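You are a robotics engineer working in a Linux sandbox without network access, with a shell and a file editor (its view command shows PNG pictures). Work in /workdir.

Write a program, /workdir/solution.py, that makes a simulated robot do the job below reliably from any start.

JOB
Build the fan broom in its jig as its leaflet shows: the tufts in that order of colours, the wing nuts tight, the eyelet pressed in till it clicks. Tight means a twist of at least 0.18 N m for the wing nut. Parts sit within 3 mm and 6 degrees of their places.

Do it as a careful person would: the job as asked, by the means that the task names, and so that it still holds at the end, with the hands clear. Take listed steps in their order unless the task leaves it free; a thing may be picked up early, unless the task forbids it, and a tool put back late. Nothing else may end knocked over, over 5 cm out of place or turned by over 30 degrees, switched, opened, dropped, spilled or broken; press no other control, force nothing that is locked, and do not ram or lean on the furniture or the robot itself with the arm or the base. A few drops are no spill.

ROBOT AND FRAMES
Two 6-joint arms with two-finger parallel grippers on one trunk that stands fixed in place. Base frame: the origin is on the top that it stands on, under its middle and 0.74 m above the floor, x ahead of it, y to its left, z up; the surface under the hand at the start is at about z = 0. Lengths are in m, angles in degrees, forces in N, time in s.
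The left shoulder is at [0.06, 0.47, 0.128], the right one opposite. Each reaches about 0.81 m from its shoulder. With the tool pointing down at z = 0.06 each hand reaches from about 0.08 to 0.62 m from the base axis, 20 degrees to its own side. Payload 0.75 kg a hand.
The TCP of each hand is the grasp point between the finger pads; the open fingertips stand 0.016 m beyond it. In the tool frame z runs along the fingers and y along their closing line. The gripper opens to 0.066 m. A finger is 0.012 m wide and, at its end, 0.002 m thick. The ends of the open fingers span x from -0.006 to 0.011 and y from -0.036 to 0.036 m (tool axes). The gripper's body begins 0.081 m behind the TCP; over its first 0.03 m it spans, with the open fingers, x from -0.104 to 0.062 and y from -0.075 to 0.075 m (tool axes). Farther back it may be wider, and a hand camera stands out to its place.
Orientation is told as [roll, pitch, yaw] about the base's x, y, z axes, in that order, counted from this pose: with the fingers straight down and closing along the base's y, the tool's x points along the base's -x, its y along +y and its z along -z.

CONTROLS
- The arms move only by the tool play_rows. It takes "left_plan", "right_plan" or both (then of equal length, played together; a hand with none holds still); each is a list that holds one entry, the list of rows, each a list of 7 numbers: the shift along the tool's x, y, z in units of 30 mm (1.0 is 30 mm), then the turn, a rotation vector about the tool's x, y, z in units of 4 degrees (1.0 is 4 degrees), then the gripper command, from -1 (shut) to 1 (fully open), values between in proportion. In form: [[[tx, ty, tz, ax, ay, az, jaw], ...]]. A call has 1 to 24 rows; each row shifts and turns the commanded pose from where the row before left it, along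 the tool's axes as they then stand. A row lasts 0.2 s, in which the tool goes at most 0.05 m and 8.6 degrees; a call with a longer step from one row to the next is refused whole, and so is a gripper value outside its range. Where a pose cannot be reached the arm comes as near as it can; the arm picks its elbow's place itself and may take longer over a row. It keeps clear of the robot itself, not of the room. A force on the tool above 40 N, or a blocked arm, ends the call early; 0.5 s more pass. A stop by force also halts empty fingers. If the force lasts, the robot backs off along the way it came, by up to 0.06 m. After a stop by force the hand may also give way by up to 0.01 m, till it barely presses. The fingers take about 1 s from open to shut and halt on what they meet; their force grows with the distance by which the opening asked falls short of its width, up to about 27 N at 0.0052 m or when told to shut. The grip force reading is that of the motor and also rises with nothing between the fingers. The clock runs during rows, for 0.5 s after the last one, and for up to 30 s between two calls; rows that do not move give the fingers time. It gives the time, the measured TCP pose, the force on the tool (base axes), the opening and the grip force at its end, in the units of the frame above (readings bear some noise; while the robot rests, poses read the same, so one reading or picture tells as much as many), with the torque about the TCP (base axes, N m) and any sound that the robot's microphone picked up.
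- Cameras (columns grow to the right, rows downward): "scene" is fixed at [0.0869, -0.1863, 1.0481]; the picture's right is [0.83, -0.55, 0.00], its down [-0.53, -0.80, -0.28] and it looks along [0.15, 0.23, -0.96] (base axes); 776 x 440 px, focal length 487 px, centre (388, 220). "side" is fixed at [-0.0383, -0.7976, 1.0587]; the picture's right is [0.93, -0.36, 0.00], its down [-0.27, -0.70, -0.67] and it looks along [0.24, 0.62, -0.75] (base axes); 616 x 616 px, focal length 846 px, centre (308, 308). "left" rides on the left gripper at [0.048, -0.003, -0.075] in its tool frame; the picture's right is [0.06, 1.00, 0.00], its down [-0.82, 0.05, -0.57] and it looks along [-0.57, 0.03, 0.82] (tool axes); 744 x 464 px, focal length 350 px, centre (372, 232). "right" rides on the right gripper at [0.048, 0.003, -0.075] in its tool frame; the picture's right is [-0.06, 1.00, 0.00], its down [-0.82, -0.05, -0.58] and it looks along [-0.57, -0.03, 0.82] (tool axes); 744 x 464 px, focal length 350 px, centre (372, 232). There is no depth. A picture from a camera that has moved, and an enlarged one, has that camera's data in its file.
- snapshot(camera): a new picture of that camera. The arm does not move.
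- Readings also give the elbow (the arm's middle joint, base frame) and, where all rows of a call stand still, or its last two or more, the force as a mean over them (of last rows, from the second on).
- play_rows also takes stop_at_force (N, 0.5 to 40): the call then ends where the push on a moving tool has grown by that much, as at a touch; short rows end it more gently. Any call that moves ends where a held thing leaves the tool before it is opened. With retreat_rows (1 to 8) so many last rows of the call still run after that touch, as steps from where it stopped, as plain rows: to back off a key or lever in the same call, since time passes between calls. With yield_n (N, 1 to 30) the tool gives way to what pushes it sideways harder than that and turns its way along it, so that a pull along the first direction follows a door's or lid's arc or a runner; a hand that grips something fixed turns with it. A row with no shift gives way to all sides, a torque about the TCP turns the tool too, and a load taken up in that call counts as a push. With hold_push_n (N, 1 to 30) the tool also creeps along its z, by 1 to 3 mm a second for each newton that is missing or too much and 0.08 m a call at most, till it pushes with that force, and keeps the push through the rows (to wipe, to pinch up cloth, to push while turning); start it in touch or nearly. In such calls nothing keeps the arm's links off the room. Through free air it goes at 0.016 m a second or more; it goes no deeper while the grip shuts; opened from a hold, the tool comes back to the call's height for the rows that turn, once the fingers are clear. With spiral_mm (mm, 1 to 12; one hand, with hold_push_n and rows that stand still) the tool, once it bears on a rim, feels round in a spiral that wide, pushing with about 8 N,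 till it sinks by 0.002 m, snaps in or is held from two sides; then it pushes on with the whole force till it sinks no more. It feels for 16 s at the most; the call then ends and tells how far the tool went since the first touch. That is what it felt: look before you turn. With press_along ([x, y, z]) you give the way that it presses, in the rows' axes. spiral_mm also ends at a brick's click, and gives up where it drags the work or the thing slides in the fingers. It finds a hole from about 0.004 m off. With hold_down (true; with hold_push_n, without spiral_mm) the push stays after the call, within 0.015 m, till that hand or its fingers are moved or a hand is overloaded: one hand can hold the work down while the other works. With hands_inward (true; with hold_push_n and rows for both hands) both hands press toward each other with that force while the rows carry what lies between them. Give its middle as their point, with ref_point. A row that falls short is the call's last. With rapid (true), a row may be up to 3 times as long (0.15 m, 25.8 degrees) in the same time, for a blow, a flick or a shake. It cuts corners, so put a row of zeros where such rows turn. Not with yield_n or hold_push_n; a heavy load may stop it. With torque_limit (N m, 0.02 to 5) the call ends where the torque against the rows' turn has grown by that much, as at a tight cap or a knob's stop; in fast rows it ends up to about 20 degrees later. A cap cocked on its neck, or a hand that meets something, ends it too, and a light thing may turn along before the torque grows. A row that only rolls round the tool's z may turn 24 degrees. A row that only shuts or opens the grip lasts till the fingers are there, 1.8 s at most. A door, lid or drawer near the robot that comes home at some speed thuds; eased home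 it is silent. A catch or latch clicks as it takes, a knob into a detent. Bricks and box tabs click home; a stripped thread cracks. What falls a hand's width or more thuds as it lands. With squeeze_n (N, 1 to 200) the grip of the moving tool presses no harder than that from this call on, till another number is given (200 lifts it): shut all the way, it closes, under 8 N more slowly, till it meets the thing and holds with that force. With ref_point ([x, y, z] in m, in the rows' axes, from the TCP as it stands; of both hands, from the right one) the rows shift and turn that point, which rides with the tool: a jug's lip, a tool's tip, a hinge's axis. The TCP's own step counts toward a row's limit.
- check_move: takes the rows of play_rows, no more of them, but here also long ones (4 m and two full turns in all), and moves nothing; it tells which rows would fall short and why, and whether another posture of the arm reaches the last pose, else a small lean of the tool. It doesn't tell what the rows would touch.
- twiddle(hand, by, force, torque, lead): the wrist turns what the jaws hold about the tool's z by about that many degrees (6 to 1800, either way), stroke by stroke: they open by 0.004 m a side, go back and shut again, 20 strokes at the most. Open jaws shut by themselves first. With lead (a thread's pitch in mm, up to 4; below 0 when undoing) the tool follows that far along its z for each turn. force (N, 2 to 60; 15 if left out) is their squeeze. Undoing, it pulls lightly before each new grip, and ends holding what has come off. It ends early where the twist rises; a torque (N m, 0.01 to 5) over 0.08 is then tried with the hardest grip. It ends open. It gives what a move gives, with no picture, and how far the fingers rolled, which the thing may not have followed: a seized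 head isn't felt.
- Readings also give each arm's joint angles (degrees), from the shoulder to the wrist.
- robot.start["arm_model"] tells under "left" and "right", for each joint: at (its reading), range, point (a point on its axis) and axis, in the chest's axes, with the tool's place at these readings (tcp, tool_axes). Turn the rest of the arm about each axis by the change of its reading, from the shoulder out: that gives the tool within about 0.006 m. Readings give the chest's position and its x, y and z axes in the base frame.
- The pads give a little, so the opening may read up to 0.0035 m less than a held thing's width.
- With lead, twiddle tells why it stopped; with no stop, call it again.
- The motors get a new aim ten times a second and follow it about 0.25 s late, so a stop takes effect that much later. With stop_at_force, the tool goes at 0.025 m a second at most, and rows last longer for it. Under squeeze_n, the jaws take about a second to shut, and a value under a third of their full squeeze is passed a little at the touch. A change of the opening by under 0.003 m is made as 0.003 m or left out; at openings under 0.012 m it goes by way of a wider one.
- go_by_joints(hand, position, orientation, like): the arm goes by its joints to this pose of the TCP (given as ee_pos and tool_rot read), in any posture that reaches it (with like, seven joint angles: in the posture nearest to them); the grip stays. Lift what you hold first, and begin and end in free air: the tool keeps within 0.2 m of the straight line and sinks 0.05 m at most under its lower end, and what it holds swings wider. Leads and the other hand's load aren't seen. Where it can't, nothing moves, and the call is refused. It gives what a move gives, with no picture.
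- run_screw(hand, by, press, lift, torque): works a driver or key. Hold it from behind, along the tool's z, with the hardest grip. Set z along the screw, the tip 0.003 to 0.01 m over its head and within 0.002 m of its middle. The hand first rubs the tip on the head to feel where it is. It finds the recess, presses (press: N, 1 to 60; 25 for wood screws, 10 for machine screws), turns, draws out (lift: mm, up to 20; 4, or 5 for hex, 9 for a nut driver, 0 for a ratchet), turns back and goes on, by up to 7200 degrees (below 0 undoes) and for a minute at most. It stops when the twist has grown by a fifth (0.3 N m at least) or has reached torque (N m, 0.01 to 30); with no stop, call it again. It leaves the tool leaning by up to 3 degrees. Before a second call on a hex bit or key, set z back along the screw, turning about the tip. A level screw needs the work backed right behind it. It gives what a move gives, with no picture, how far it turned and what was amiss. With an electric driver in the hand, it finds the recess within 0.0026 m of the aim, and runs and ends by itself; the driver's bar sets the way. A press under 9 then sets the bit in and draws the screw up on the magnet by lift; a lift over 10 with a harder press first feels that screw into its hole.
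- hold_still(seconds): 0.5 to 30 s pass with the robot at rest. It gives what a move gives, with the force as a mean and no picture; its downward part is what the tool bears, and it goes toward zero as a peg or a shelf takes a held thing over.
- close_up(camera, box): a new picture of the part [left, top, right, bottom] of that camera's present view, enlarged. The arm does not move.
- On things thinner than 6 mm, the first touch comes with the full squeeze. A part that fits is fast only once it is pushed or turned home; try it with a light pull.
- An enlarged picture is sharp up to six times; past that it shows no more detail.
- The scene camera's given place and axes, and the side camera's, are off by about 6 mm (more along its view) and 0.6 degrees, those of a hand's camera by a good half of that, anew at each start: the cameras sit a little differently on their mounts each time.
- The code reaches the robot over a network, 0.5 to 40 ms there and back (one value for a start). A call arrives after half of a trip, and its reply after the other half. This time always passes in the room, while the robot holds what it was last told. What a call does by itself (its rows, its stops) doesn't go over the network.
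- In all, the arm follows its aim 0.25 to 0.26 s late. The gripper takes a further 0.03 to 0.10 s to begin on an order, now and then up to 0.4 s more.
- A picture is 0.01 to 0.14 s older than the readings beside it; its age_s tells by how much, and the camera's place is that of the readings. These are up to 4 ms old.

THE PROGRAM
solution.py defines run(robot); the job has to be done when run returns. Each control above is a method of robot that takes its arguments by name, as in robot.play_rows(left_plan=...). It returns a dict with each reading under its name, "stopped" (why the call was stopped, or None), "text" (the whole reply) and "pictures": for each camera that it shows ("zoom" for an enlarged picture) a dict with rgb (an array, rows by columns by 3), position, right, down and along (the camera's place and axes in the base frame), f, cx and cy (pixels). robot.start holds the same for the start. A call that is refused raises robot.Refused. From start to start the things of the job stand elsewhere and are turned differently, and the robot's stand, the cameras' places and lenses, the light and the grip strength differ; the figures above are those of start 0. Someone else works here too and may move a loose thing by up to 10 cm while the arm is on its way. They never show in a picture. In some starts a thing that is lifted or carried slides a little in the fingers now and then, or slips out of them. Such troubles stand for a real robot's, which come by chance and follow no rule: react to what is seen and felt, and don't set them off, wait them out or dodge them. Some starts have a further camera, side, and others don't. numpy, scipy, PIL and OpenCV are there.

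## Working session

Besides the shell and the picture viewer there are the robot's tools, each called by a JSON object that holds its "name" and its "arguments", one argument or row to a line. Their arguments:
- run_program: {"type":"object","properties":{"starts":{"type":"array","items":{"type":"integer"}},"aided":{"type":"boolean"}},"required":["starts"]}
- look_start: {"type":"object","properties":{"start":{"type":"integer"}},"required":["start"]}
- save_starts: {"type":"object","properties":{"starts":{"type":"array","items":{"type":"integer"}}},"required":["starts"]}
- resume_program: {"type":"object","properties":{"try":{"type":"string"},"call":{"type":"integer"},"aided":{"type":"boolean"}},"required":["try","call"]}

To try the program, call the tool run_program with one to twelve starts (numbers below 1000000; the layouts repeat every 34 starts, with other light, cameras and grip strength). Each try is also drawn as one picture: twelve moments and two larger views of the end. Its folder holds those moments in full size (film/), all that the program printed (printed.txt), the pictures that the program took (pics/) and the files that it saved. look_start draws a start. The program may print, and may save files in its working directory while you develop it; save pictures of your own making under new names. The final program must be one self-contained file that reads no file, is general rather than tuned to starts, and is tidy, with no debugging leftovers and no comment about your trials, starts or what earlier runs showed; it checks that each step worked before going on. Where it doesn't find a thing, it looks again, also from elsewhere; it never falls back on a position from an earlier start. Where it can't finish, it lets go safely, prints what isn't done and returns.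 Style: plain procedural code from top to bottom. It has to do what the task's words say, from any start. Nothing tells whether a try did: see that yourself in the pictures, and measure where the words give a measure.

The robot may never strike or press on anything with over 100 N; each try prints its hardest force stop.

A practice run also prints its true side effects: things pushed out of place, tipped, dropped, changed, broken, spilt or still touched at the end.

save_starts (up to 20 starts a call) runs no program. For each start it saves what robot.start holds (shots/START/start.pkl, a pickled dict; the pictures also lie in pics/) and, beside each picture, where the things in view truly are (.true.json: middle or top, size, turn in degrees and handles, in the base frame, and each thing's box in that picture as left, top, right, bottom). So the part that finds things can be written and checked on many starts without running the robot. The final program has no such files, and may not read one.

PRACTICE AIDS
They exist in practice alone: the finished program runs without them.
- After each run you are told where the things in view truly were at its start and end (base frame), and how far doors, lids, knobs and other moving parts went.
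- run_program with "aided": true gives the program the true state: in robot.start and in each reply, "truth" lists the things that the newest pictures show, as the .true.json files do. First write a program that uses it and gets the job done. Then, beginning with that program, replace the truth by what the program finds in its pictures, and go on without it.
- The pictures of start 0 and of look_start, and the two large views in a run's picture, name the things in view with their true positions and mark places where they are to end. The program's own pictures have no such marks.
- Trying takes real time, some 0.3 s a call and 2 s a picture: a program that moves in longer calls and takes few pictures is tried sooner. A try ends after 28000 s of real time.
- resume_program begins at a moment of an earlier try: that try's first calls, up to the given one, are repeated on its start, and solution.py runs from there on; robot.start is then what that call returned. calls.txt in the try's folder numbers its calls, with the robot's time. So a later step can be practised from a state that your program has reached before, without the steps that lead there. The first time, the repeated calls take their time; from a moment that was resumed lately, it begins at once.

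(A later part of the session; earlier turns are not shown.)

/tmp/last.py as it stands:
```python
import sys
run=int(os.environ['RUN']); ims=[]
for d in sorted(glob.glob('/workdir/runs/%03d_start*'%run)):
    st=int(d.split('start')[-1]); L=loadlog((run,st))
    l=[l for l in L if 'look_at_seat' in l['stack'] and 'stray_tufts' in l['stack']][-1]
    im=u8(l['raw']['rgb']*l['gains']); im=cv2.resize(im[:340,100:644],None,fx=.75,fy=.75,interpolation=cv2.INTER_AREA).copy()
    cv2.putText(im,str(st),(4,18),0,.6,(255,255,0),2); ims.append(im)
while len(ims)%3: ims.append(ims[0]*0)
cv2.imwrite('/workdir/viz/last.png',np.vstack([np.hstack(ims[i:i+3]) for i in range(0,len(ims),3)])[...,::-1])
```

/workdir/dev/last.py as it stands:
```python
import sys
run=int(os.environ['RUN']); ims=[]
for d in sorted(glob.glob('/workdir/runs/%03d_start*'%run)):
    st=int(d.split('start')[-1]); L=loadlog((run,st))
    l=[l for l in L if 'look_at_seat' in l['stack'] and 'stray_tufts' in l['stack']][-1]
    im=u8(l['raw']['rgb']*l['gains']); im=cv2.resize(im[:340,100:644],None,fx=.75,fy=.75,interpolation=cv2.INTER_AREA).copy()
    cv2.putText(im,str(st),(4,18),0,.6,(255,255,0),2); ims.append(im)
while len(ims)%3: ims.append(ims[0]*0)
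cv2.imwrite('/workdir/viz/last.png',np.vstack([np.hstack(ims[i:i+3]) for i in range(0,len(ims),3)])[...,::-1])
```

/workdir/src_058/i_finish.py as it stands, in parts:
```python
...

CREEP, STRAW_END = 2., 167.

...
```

```bash
cd /workdir; cat > dev/endcheck.py <<'EOF'
import numpy as np,sys
from scipy.optimize import least_squares
def polar(r,a): return np.array([r*np.sin(np.radians(a)),r*np.cos(np.radians(a))])
STUDS=[polar(112,47.7),polar(83,0),polar(112,-47.7)]
def R(a): a=np.radians(a); return np.array([[np.cos(a),-np.sin(a)],[np.sin(a),np.cos(a)]])
for line in sys.stdin:
    if not line.strip(): continue
    st,o,t,c,n,e=[np.array(p.split(),float) for p in line.split('|')]
    t,n=t.reshape(-1,2)-o,n.reshape(-1,2)-o; e=e-o; c=c-o
    ref=[min(STUDS,key=lambda s:np.linalg.norm(s-p)) for p in n]+[np.array([0,-85])]; got=list(n)+[e]
    x=least_squares(lambda x:np.ravel([R(x[2])@r+x[:2]-g for r,g in zip(ref,got)]),np.zeros(3)).x
    out=[]
    for p in sorted(t.tolist()):
        q=R(-x[2])@(np.array(p)-x[:2]); k=round(np.degrees(np.arctan2(*q))/12); d=R(12*k)@q-(0,178); out.append('%4.1f,%4.1f'%tuple(d))
    print(int(st[0]),'stock',x.round(1),'clamp',(R(-x[2])@(c-x[:2])-(0,86.5)).round(1),' | '.join(out))
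EOF
python3 dev/endcheck.py <<'EOF'
206|385 -90|491 56 461 75 347 84 384 89 422 85 313 73 281 54|386 -2|386 -6 468 -14 303 -13|385 -174
208|385 -90|281 56 459 74 423 85 386 90 349 86 314 75 493 54|386 -1|469 -14 303 -12 386 -5|384 -173
209|385 -90|492 55 314 74 424 86 386 91 349 86 460 74 282 56|386 -2|386 -6 468 -13 303 -13|385 -174
211|385 -90|280 55 457 75 347 85 384 90 422 86 312 73 490 56|385 -2|468 -13 385 -6 303 -14|386 -174
213|385 -90|492 56 458 75 348 86 385 91 423 86 313 75 281 57|386 -2|386 -6 303 -13 468 -13|385 -174
214|385 -90|280 55 312 73 423 86 384 89 347 85 457 75 490 56|385 -2|385 -6 468 -13 303 -13|386 -174
216|385 -90|282 57 315 75 424 86 386 90 350 86 459 73 492 54|386 -2|303 -12 468 -14 386 -6|384 -174
217|335 -140|443 2 410 22 299 34 336 38 374 34 265 23 232 5|336 -54|336 -57 419 -65|334 -225
219|385 -90|491 55 312 73 348 84 385 89 422 85 458 74 280 54|385 -2|303 -14 468 -14 386 -6|386 -174
220|385 -90|489 56 457 74 420 85 383 89 346 84 310 72 279 54|384 -3|467 -13 302 -14 385 -7|386 -175
222|335 -90|231 57 263 75 374 85 336 90 299 86 410 74 442 54|336 -3|253 -12 419 -14 336 -6|334 -174
224|335 -140|442 3 410 23 372 34 335 39 298 34 263 23 231 5|336 -54|419 -65 336 -57 253 -64|334 -225
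EOF
python3 - <<'EOF'
import json
j=json.load(open('/workdir/shots/0/pics/000_scene.true.json')) if 0 else None
EOF
ls shots/0/pics; for s in 206 208 209 211 213 214 216 217 219 220 222 224; do echo -n "$s "; grep stray_tufts runs/058_start$s/log.txt | grep -v STOP | tail -1 | cut -c1-200; done
```

```text
206 stock [ 0.3  1.1 -0.3] clamp [0.3 0.4] -1.3,-1.0 | -1.1,-0.7 | -2.4,-0.9 | -2.2,-0.1 | -1.2,-0.2 |  1.6, 2.6 | -0.6, 1.4
208 stock [ 0.   1.8 -0.7] clamp [-0.1  0.7] -1.6,-0.2 | -0.7,-0.0 | -1.2,-0.1 | -1.2, 0.2 | -1.0,-0.7 | -0.6, 0.2 |  1.6, 0.5
209 stock [ 0.4  1.3 -0.1] clamp [0.4 0.2]  0.9,-0.2 |  0.5,-0.3 |  0.3, 0.4 |  0.1, 1.7 |  1.0, 0.9 |  1.5, 1.0 |  1.3, 0.9
211 stock [0.7 1.1 0.3] clamp [-0.3  0.4] -0.0, 0.6 | -0.6,-0.1 | -0.8, 0.2 | -0.8, 0.9 |  0.0, 0.7 | -0.6, 0.8 |  0.1, 0.6
213 stock [ 0.4  1.3 -0.1] clamp [0.4 0.2]  0.7, 1.2 | -0.0, 1.0 | -0.7, 0.6 | -0.9, 1.7 |  0.0, 0.7 | -0.7, 1.1 |  0.7, 1.7
214 stock [0.6 1.3 0.1] clamp [-0.4  0.2] -0.5, 0.3 | -1.0,-0.4 | -1.2,-0.1 | -1.1,-0.3 |  0.7, 0.6 | -0.9, 0.6 | -0.1, 0.4
216 stock [-0.2  1.3 -0.6] clamp [0.2 0.2]  0.5, 0.3 |  0.8,-0.0 |  0.3, 0.1 | -0.8, 0.7 |  0.0, 1.0 |  0.0,-0.1 |  0.9, 0.4
217 stock [ 0.1  0.2 -0.6] clamp [-0.1 -0.7] -0.3,-0.2 |  0.2,-0.7 | -1.1,-0.5 | -1.1,-0.2 | -0.1, 0.1 |  0.6, 0.3 |  2.0, 0.2
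219 stock [0.8 0.8 0.1] clamp [-0.7  0.7] -1.2, 0.0 | -1.2, 0.2 | -0.8,-0.7 | -0.6, 0.2 | -0.6,-0.1 | -0.2, 0.5 |  0.6, 0.5
220 stock [0.3 0.6 0.4] clamp [-0.6 -0.1] -0.4, 0.5 | -1.8, 0.1 | -1.1,-0.2 | -1.0, 0.4 | -1.0,-0.1 |  0.3, 0.5 | -0.3, 0.6
222 stock [ 0.   1.3 -0.7] clamp [-0.1 -0.8] -0.7, 1.0 | -1.4, 0.8 | -1.1, 0.4 | -1.2, 0.7 | -0.2, 0.0 |  0.1, 1.1 |  0.5, 0.3
224 stock [ 0.1  0.1 -0.6] clamp [ 0.  -0.6] -0.8, 0.5 | -1.4, 0.2 | -1.9,-0.2 | -1.9, 0.9 | -1.8,-0.2 |  0.4, 1.3 |  0.7, 0.5
000_left.json
000_left.png
000_left.true.json
000_right.json
000_right.png
000_right.true.json
000_scene.json
000_scene.png
000_scene.true.json
000_side.json
000_side.png
000_side.true.json
206 [1923 t2130 p319] stray_tufts [-0.7, -0.7, 0.3, -0.7, 1.8, -0.7, inf, -0.7, -0.7, -0.2, -0.7, 1.8, inf, 0.3, -0.7, -0.2, 0.3, inf, 1.8, inf, -0.2] cpu 5.4
208 [2194 t1967 p281] stray_tufts [-0.2, -0.7, -0.2, -0.7, -0.2, 0.3, 0.3]
209 [2004 t2038 p286] stray_tufts [0.8, -0.2, 0.8, -0.7, 0.8, -0.2, inf, 1.3, 0.3, 1.3, -0.2, 0.8, 0.3, inf, 1.3, 0.3, 0.8, -0.2, inf, -0.2, inf, 1.3, inf, 1.3, inf, 0.8, inf, 0.3] cpu 5.3
211 [1668 t2028 p285] stray_tufts [0.8, 0.3, 0.3, 0.3, 0.3, 0.3, inf, 0.8, 0.8, 0.8, 0.3, 0.3, 0.8, inf, 0.8, 0.3, 0.3, inf, -0.2, inf, -0.2] cpu 4.4
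213 [1994 t3244 p418] stray_tufts [0.8, 0.3, -0.2, 0.3, -0.2, 0.3, 0.8]
214 [1959 t2168 p305] stray_tufts [-0.7, -0.7, 0.3, -0.7, 0.3, -0.2, inf, -0.2, -0.2, 0.8, -0.2, 0.3, 0.3, inf, -0.2, -0.2, 0.3, inf, 0.3, inf, 0.3] cpu 4.3
216 [1816 t2119 p316] stray_tufts [-0.2, -0.2, 0.3, -0.2, -0.7, 0.3, inf, 0.3, 0.8, 0.8, 0.3, -0.2, 0.8, inf, 0.3, 0.3, 0.8, 0.3, -0.2, inf, -0.7] cpu 5.3
217 [2089 t2278 p381] stray_tufts [-0.2, -0.2, 0.3, -0.2, 0.3, -0.2, inf, -0.7, -0.7, -0.2, -0.7, 0.3, -0.7, 0.3] cpu 2.4
219 [2185 t2203 p337] stray_tufts [0.3, -0.2, 0.8, -0.2, 0.3, -0.2, inf, -0.2, -0.2, 0.8, -0.2, 0.3, 0.3, inf, 0.3, -0.2, 0.3, 0.3, 0.3, inf, 0.8] cpu 4.4
220 [1843 t2223 p329] stray_tufts [-0.2, -0.7, 0.3, -0.7, -0.2, -0.2, inf, -0.2, -0.2, 0.3, -0.2, 0.3, 0.3, inf, -0.2, -0.2, 0.3, inf, 0.3, inf, 0.3] cpu 5.3
222 [2043 t1912 p272] stray_tufts [0.3, 0.3, 0.3, 0.3, 0.8, 0.3, inf, 0.3, 0.3, 0.3, -0.2, inf, inf, -0.2] cpu 3.4
224 [2019 t2199 p299] stray_tufts [0.3, -0.2, 0.3, -0.7, 1.3, 0.3, inf, -0.2, -0.2, -0.2, -0.7, 0.8, inf, -0.7] cpu 2.8
```

View /workdir/start0/pics/000_scene.png

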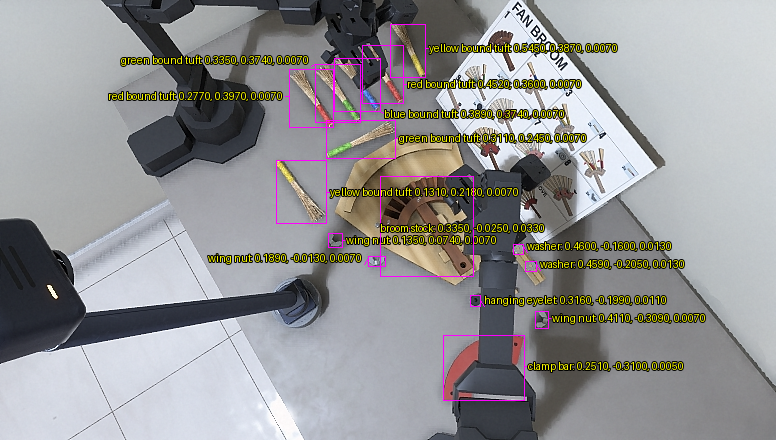

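```bash
cd /workdir; grep -E "stray_tufts|=====|tighten (T|F)" runs/058_start206/log.txt | grep -v STOP | cut -c1-170 | tail -32; echo; awk '/ p21[5-9]\]| p2[2-9][0-9]\]| p3[0-8][0-9]\]/' runs/058_start213/log.txt | grep -E "scan|search|=====|TROUBLE|find_again|inspect|thud|pick" | cut -c1-170 | head -70
```

```text
[664 t508 p119] plan ===== green tuft ([184, 43, 7], 160, 0) left seat w13/24 lean 12,12 cost 0
[720 t564 p130] stray_tufts [-0.2, -0.2, 0.3, -0.2, 1.3, 0.3, -0.2]
[722 t564 p130] plan ===== clamp ([274, -290, 4], 10, 0) right seat w56/66 lean 11,11 cost 0
[758 t609 p136] plan ===== clamp ([273, -289, 4], 12, 0) right seat w56/66 lean 11,11 cost 0
[824 t672 p150] stray_tufts [-0.7, -0.7, 0.3, -0.7, 1.3, -0.2, inf, -0.7, -0.7, -0.2, -0.2, 1.3, inf, -0.2]
[824 t672 p150] plan ===== washer ([512, -264, 13], 0, 0) right seat w22/34 lean 15,15 cost 0
[881 t723 p164] stray_tufts [-0.7, -1.2, -0.2, -0.7, 1.3, -0.7, inf, -1.2, -1.2, -0.7, -0.7, 0.8, inf, -0.7]
[881 t723 p164] plan ===== washer ([513, -154, 13], 0, 0) right seat w22/34 lean 7,7 cost 0
[940 t775 p178] stray_tufts [-1.2, -0.7, -0.2, -0.7, 1.3, -0.2, inf, -0.7, -0.7, -0.2, -0.7, 1.3, inf, -0.2]
[940 t775 p178] plan ===== washer ([514, -264, 13], 0, 0) right seat w22/34 lean 0,0 cost 0 cpu 2.1
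[972 t815 p190] plan ===== washer ([513, -210, 13], 1, 0) right seat w22/34 lean 0,0 cost 0
[1034 t881 p204] stray_tufts [-1.2, -1.2, -0.7, -1.2, 0.8, -0.7, inf, -0.7, -0.7, -0.2, -0.7, 1.3, inf, -0.2] cpu 2.2
[1034 t881 p204] plan ===== nut ([550, -70, 7], 90, 90) right rest [ 539. -469.] w36/50 lean 19,19 cost 0 cpu 6.6
[1065 t923 p209] plan ===== nut ([528, -462, 6], -119, 65) right rest [ 570. -504.] w36/50 lean 39,55 cost 0 cpu 2.2
[1097 t968 p214] plan ===== nut ([570, -501, 10], 1, 0) right seat w14/28 lean 19,19 cost 0
[1157 t1034 p228] stray_tufts [-1.2, -0.7, -0.2, -0.7, 1.3, -0.7, inf, -1.2, -1.2, -0.2, -1.2, 1.3, inf, -0.2] cpu 2.0
[1284 t1257 p232] tighten False cpu 5.9
[1324 t1305 p236] tighten True cpu 5.0
[1336 t1320 p240] stray_tufts [-0.7, -0.7, 0.3, -0.7, 1.8, -0.7, inf, -0.7, -0.7, -0.2, -0.7, 1.3, inf, 0.3] cpu 2.2
[1338 t1320 p240] plan ===== nut ([127, -238, 7], 68, 90) right rest [ 530. -464.] w36/50 lean 34,45 cost 0 cpu 7.0
[1367 t1363 p245] plan ===== nut ([530, -464, 10], 120, 0) right seat w14/28 lean 10,10 cost 0
[1428 t1430 p259] stray_tufts [-0.7, -0.7, 0.3, -0.7, 1.8, -0.2, inf, -1.2, -0.7, -0.2, -1.2, 1.3, inf, 0.3] cpu 2.0
[1562 t1648 p263] tighten True cpu 7.0
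[1574 t1664 p267] stray_tufts [-0.7, -0.7, -0.2, -1.2, 1.3, -0.7, inf, -0.7, -0.7, -0.2, -1.2, 1.3, inf, 0.3] cpu 3.2
[1581 t1664 p267] plan ===== nut ([129, -143, 7], -175, 90) left rest [ 210. -144.] w36/50 lean 40,40 cost 0 cpu 10.6
[1612 t1716 p272] plan ===== nut ([208, -144, 10], 60, 0) right seat w14/28 lean 0,0 cost 0
[1679 t1793 p286] stray_tufts [-0.7, -0.7, 0.3, -0.7, 1.8, -0.7, inf, -0.7, -0.7, -0.2, -1.2, 1.3, inf, 0.3] cpu 2.6
[1805 t1996 p290] tighten True cpu 7.6
[1823 t2019 p296] stray_tufts [-0.7, -0.7, 0.3, -0.7, 1.8, -0.7, inf, -0.7, -0.7, -0.2, -0.7, 1.8, inf, 0.3, -0.7, -0.2, 0.3, inf, 1.8, inf, 0.3] cpu 4.9
[1823 t2019 p296] plan ===== eyelet ([438, -303, 14], 0, 0) right seat w23/35 lean 0,0 cost 0 cpu 2.4
[1893 t2093 p312] stray_tufts [-0.2, -0.2, 0.8, -0.7, 2.3, -0.2, inf, -0.7, -0.7, -0.2, -0.7, 1.8, inf, 0.3, -0.2, -0.2, 0.8, inf, 1.8, inf, 0.3] cpu 4.6
[1923 t2130 p319] stray_tufts [-0.7, -0.7, 0.3, -0.7, 1.8, -0.7, inf, -0.7, -0.7, -0.2, -0.7, 1.8, inf, 0.3, -0.7, -0.2, 0.3, inf, 1.8, inf, -0.2] cpu 5.4

[1267 t1510 p215] plan ===== nut ([570, -328, 7], -79, 90) right rest [ 350. -465.] w36/50 lean 35,45 cost 0 cpu 9.7
[1271 t1525 p216] find_again TROUBLE the nut was not where it had been seen
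[1271 t1525 p216] pick TROUBLE the nut was not where it had been seen
[1271 t1525 p216] bring TROUBLE the nut was not where it had been seen
[1291 t1596 p225] scan right missing ['nut'] cpu 56.6
[1319 t1687 p238] scan right missing ['nut'] cpu 75.0
[1333 t1727 p244] scan right missing ['nut'] cpu 34.8
[1348 t1738 p257] scan scene missing ['nut'] cpu 173.5
[1356 t1738 p265] scan side missing [] cpu 184.6
[1356 t1738 p265] search True [('nut', ([361, 72, 38], -2, 65))] cpu 525.4
[1364 t2038 p267] inspect ([361, 72, 38], -2, 65) [ 0.    0.91 -0.42] [] cpu 51.0
[1462 t2038 p267] plan ===== nut ([361, 72, 38], -2, 65) left rest [ 156. -137.] w10/19 lean 24,34 cost 0 cpu 17.8
[1466 t2093 p268] find_again TROUBLE the nut was not where it had been seen
[1466 t2093 p268] pick TROUBLE the nut was not where it had been seen
[1466 t2093 p268] bring TROUBLE the nut was not where it had been seen
[1490 t2172 p278] scan right missing ['nut'] cpu 53.3
[1516 t2249 p290] scan right missing ['nut'] cpu 62.7
[1530 t2276 p296] scan right missing ['nut'] cpu 19.6
[1545 t2287 p309] scan scene missing ['nut'] cpu 121.2
[1554 t2287 p318] scan side missing ['nut'] cpu 105.4
[1570 t2537 p325] scan right missing ['nut'] cpu 40.2
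[1594 t2595 p336] scan right missing ['nut'] cpu 28.7
[1620 t2657 p348] scan right missing ['nut'] cpu 44.9
[1630 t2672 p352] scan right missing ['nut'] cpu 5.8
[1656 t2720 p364] scan right missing ['nut'] cpu 29.8
[1670 t2758 p370] scan right missing ['nut'] cpu 35.3
[1692 t2817 p380] scan right missing [] cpu 47.0
[1692 t2817 p380] search True [('nut', ([221, -223, 7], 133, 90))] cpu 595.4
[1692 t2817 p380] inspect ([221, -223, 7], 133, 90) [0. 1. 0.] []
[1694 t2817 p380] plan ===== nut ([221, -223, 7], 133, 90) right rest [ 410. -465.] w36/50 lean 29,50 cost 0 cpu 5.6
[1698 t2843 p381] find_again ([222, -224, 7], 133, 90) cpu 3.6
[1715 t2861 p383] held ['pick'] [-0.2  0.2  0.2]  0.93/1  []
[1715 t2861 p383] pick True width 34.5 cpu 4.1
[1726 t2874 p385] find_again ([410, -467, 10], 141, 0) cpu 3.4
[1726 t2874 p385] plan ===== nut ([410, -467, 10], 141, 0) right seat w14/28 lean 0,0 cost 0
[1730 t2884 p386] find_again ([410, -464, 10], -39, 0) cpu 3.2
[1743 t2899 p388] held ['pick'] [-0.4  0.4 -0.3]  0.76/1  []
[1743 t2899 p388] pick True width 12.8 cpu 3.7
```

```bash
cd /workdir; grep -E "recognise|scan|search" runs/058_start213/log.txt | cut -c1-400 | head -24; echo ...; grep -E "recognise" runs/058_start213/log.txt | grep -E "\[2[12][0-9]\. +-2[12][0-9]\.|\[ 2[12][0-9]\. +-2[12][0-9]\." ; echo; grep -E "scan|search" runs/058_start217/log.txt | cut -c1-700 | head -30; echo;  grep -E "recognise|scan|search" runs/058_start216/log.txt | cut -c1-400 | head -24
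```

```text
[51 t75 p14] recognise eyelet 0.76 [ 269. -366.    9.] cpu 2.7
[52 t75 p15] recognise eyelet 1.79 [ 545. -338.    9.] cpu 2.6
[52 t75 p15] recognise nut 1.54 [ 397. -262.    9.] cpu 2.9
[52 t75 p15] recognise nut 0.92 [ 273. -316.    9.]
[53 t75 p16] recognise nut 0.64 [ -95. -400.    9.]
[55 t75 p18] recognise nut 0.73 [125.  14.   9.]
[55 t75 p18] recognise nut 0.90 [153.  -2.   9.]
[56 t75 p19] recognise nut 0.71 [ 565. -148.    9.]
[56 t75 p19] recognise washer 1.07 [ 439. -144.    9.] cpu 4.0
[56 t75 p19] recognise nut 0.81 [ -71. -540.    9.]
[57 t75 p20] recognise nut 0.75 [ 153. -518.    9.]
[57 t75 p20] recognise nut 0.81 [ 433. -168.    9.] cpu 3.9
[57 t75 p20] recognise nut 0.69 [183.   8.   9.]
[57 t75 p20] recognise washer 1.47 [ 515. -264.    9.] cpu 2.7
[57 t75 p20] recognise washer 1.56 [ 511. -220.    9.] cpu 3.2
[57 t75 p20] recognise washer 1.47 [ 511. -156.    9.] cpu 2.9
[57 t75 p20] recognise nut 0.80 [ 453. -290.    9.] cpu 3.0
[57 t75 p20] recognise nut 1.02 [ 455. -254.    9.] cpu 3.0
[58 t75 p21] recognise nut 0.86 [ 517. -302.    9.] cpu 2.5
[58 t75 p21] recognise nut 0.74 [ 161. -436.    9.]
[58 t75 p21] recognise nut 0.91 [ 497. -300.    9.] cpu 2.7
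[59 t75 p22] recognise nut 0.77 [549.  76.   9.] cpu 2.7
[61 t75 p24] recognise nut 0.61 [  19. -574.    9.]
[61 t75 p24] recognise nut 0.91 [ 393. -378.    9.]
...
[1676 t2776 p372] recognise nut 1.27 [ 211. -218.    9.] cpu 3.2
[1698 t2843 p381] recognise nut 1.52 [ 221. -223.    7.] cpu 3.4

[56 t74 p19] scan scene missing ['tuft', 'tuft', 'tuft', 'tuft', 'tuft', 'tuft', 'washer', 'washer', 'washer', 'nut', 'nut', 'nut', 'eyelet'] cpu 53.2
[66 t74 p29] scan side missing ['tuft', 'tuft', 'tuft', 'tuft', 'tuft', 'tuft', 'nut', 'nut', 'eyelet'] cpu 76.3
[98 t262 p44] scan left missing ['tuft', 'nut', 'eyelet'] cpu 41.2
[112 t283 p50] scan left missing ['nut', 'eyelet'] cpu 10.0
[138 t316 p62] scan left missing ['nut', 'eyelet'] cpu 17.4
[162 t354 p73] scan left missing ['nut', 'eyelet'] cpu 25.0
[184 t390 p83] scan left missing ['nut', 'eyelet'] cpu 25.4
[200 t413 p90] scan left missing ['eyelet'] cpu 5.9
[214 t428 p96] scan left missing ['eyelet'] cpu 3.0
[238 t451 p107] scan left missing ['eyelet'] cpu 8.2
[254 t468 p114] scan left missing ['eyelet'] cpu 5.8
[280 t496 p126] scan left missing ['eyelet'] cpu 10.1
[302 t518 p136] scan left missing ['eyelet'] cpu 11.1
[326 t550 p146] scan right missing ['eyelet'] cpu 13.0
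[332 t557 p148] scan right missing []
[332 t557 p148] search True [('tuft', ([389, 249, 7], -5, 0)), ('tuft', ([154, 189, 7], -5, 0)), ('tuft', ([577, 284, 7], -50, 0)), ('tuft', ([94, 1, 7], -160, 0)), ('tuft', ([457, 209, 7], -5, 0)), ('tuft', ([327, 234, 7], -5, 0)), ('tuft', ([247, 254, 7], -10, 0)), ('clamp', ([421, -434, 4], 175, 0)), ('washer', ([458, -261, 13], 0, 0)), ('washer', ([456, -301, 13], -1, 0)), ('washer', ([461, -204, 13], 3, 0)), ('nut', ([282, -277, 7], -100, 90)), ('nut', ([277, 149, 7], -155, 90)), ('nut', ([191, -168, 7], 70, 90)), ('eyelet', ([160, -350, 14], -1, 0))] cpu 307.2

[50 t70 p14] recognise nut 1.47 [ 303. -295.    9.] cpu 2.4
[51 t70 p15] recognise nut 1.66 [203.   5.   9.] cpu 2.1
[52 t70 p16] recognise eyelet 0.93 [ 287. -589.    9.] cpu 2.4
[52 t70 p16] recognise nut 1.00 [ 233. -101.    9.] cpu 2.1
[52 t70 p16] recognise eyelet 0.95 [ 265. -599.    9.] cpu 2.3
[52 t70 p16] recognise nut 0.93 [ 279. -627.    9.] cpu 2.3
[53 t70 p17] recognise nut 1.08 [ -75. -399.    9.] cpu 2.2
[54 t70 p18] recognise eyelet 0.70 [313. 609.   9.] cpu 2.1
[54 t70 p18] recognise nut 1.70 [169. -55.   9.] cpu 2.4
[55 t70 p19] recognise washer 0.86 [ 669. -325.    9.]
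[55 t70 p19] recognise eyelet 1.06 [ -41. -439.    9.]
[56 t70 p20] recognise eyelet 0.90 [415. 499.   9.]
[56 t70 p20] recognise washer 1.74 [ 515. -249.    9.]
[57 t70 p21] recognise washer 0.73 [ 763. -389.    9.]
[58 t70 p22] recognise washer 0.61 [551.  95.   9.] cpu 2.5
[60 t70 p24] recognise washer 0.89 [683. 333.   9.]
[60 t70 p24] recognise eyelet 0.86 [417. 537.   9.]
[60 t70 p24] recognise washer 0.73 [409. 399.   9.]
[61 t70 p25] recognise washer 0.77 [-69.  -5.   9.]
[61 t70 p25] recognise washer 1.74 [ 519. -211.    9.]
[61 t70 p25] recognise washer 0.92 [327. 459.   9.]
[61 t70 p25] recognise eyelet 0.76 [263. 427.   9.]
[61 t70 p25] recognise eyelet 0.88 [281. 435.   9.]
[62 t70 p26] recognise washer 1.75 [ 511. -157.    9.]
```

```bash
cd /workdir; for s in 206 211 220; do grep -E "\] (roll|tighten|feels_tight|look_at_nut)" runs/058_start$s/log.txt | awk '/tighten True/{print; exit} {print}' | tail -14 | cut -c1-140; echo; done; cat > /tmp/nz.py <<'EOF'
for d in sorted(glob.glob('/workdir/runs/052_start*')):
    st=int(d.split('start')[-1]); L=pickle.load(open(d+'/log.pkl','rb')); last={}
    for l in L:
        for t in l['truth'] or []:
            if 'wing nut' in t['name'] and t['centre'][2]>.05 and t['tilt']<5: last[round(t['centre'][0]*1000/40)]=(t['centre'][2],t['yaw'])
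    print(st,last)
EOF
dev/py < /tmp/nz.py
```

```text
[1261 t1220 p230] roll 199 {'torque_limit': 0.1} at 99.4 w 22.0 [5.7, 5.6, 1.9]
[1272 t1239 p230] roll 200 {'torque_limit': 0.1} at 84.0 w 22.4 [-8.8, -9.8, 0.1]
[1276 t1250 p230] roll 72 {'torque_limit': 0.27} at 143.7 w 21.7 [1.5, 3.8, -1.6]
[1276 t1250 p230] feels_tight False
[1284 t1257 p232] look_at_nut foot 46.7 yaw -4 [] cpu 2.4
[1284 t1257 p232] tighten False cpu 5.9
[1290 t1266 p234] look_at_nut foot 45.6 yaw -4 []
[1297 t1276 p234] roll 48 {'torque_limit': 0.1} at 99.4 w 22.4 [-4.9, -7.3, -1.8]
[1306 t1286 p234] roll 200 {'torque_limit': 0.1} at -75.8 w 22.0 [-6.2, -7.9, -3.5]
[1311 t1292 p234] roll 72 {'torque_limit': 0.27} at -66.9 w 23.2 [2.7, 2.3, -1.2]
[1316 t1297 p234] roll 72 {'torque_limit': 0.27} at -67.3 w 21.7 [-2.5, -2.2, -0.8]
[1316 t1297 p234] feels_tight True
[1324 t1305 p236] look_at_nut foot 46.0 yaw 160 [] cpu 2.8
[1324 t1305 p236] tighten True cpu 5.0

[988 t1066 p187] roll 200 {'torque_limit': 0.1} at 87.6 w 22.2 [3.4, 4.4, 0.9]
[993 t1074 p187] roll 72 {'torque_limit': 0.27} at 102.3 w 23.1 [12.3, 13.5, 5.8]
[996 t1081 p187] roll 72 {'torque_limit': 0.27} at 162.8 w 21.7 [0.0, 2.7, -0.9]
[996 t1081 p187] feels_tight False
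[1004 t1089 p189] look_at_nut foot 45.2 yaw -2 [] cpu 2.5
[1004 t1089 p189] tighten False cpu 5.9
[1010 t1098 p191] look_at_nut foot 45.6 yaw -2 [] cpu 2.2
[1016 t1108 p191] roll 48 {'torque_limit': 0.1} at 99.8 w 22.3 [1.2, 0.2, -0.6]
[1024 t1117 p191] roll 200 {'torque_limit': 0.1} at -75.3 w 22.1 [2.4, 3.0, 0.5]
[1031 t1124 p191] roll 72 {'torque_limit': 0.27} at -68.9 w 23.2 [13.4, 14.3, 5.2]
[1038 t1131 p191] roll 72 {'torque_limit': 0.27} at -68.6 w 22.9 [13.4, 13.3, 5.0]
[1038 t1131 p191] feels_tight True
[1046 t1139 p193] look_at_nut foot 46.0 yaw 169 [] cpu 2.9
[1046 t1139 p193] tighten True cpu 5.4

[1128 t1270 p232] roll 199 {'torque_limit': 0.1} at 99.6 w 22.3 [-6.2, -7.7, -1.0]
[1136 t1286 p232] roll 199 {'torque_limit': 0.1} at 80.9 w 21.9 [-0.8, -1.9, -1.5]
[1141 t1293 p232] roll 72 {'torque_limit': 0.27} at 97.2 w 22.6 [-8.1, -8.6, -4.6]
[1148 t1305 p232] roll 72 {'torque_limit': 0.27} at 157.3 w 21.8 [1.7, 4.5, 0.8]
[1148 t1305 p232] feels_tight False
[1156 t1312 p234] look_at_nut foot 46.0 yaw 6 [] cpu 2.1
[1156 t1312 p234] tighten False cpu 5.2
[1162 t1321 p236] look_at_nut foot 45.4 yaw 6 [] cpu 2.5
[1171 t1333 p236] roll 54 {'torque_limit': 0.1} at 97.0 w 22.4 [-7.5, -7.2, -4.0]
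[1179 t1341 p236] roll 72 {'torque_limit': 0.27} at 100.7 w 22.4 [4.5, 4.1, -0.7]
[1187 t1348 p236] roll 72 {'torque_limit': 0.27} at 104.1 w 22.8 [-5.7, -5.8, -3.7]
[1187 t1348 p236] feels_tight True
[1196 t1357 p238] look_at_nut foot 45.7 yaw 174 []
[1196 t1357 p238] tighten True cpu 4.4

102 {}
103 {10: (0.055, -129.0), 9: (0.084, -115.0), 8: (0.055, -155.0), 7: (0.08, -120.0), 6: (0.055, -155.0)}
105 {11: (0.084, -150.0), 10: (0.055, 167.0), 8: (0.055, 14.0), 9: (0.084, 75.0), 7: (0.083, -120.0), 6: (0.055, -160.0)}
108 {12: (0.055, -1.0), 10: (0.055, -173.0), 8: (0.055, -152.0)}
110 {11: (0.095, -146.0), 10: (0.055, -179.0), 8: (0.055, 116.0), 7: (0.085, -135.0), 6: (0.055, -175.0)}
113 {11: (0.082, 30.0), 10: (0.055, -11.0), 9: (0.082, 61.0), 8: (0.055, 22.0), 6: (0.055, -114.0)}
116 {11: (0.081, 60.0), 10: (0.055, 10.0), 9: (0.084, -135.0), 8: (0.055, -175.0), 6: (0.055, -152.0)}
119 {12: (0.055, 166.0), 10: (0.055, 23.0), 7: (0.083, 120.0), 8: (0.055, 87.0)}
121 {11: (0.078, -75.0), 10: (0.055, -117.0), 9: (0.081, -165.0), 8: (0.055, 158.0), 6: (0.055, -160.0)}
123 {12: (0.055, 170.0), 10: (0.055, 103.0), 8: (0.055, 130.0)}
129 {11: (0.081, -149.0), 10: (0.055, -180.0), 8: (0.055, 81.0), 6: (0.055, -162.0)}
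131 {12: (0.055, -88.0), 9: (0.083, -105.0), 10: (0.055, -145.0), 8: (0.055, 128.0)}
```

```bash
cd /workdir; sed -i 's/^CREEP, STRAW_END = 2\., 167\./CREEP, STRAW_END = 1.6, 167./' src/i_finish.py; grep -n "CREEP" src/*.py
cp -r src src_059; python3 dev/build.py dev
```

```text
src/i_finish.py:143:CREEP, STRAW_END = 1.6, 167.
src/i_finish.py:164:        if np.abs(offs).max() < CREEP:
src/i_finish.py:168:    allowed = CREEP + .5 * any(nut['fast'] for nut in seated('nut'))
built 2459 lines
```

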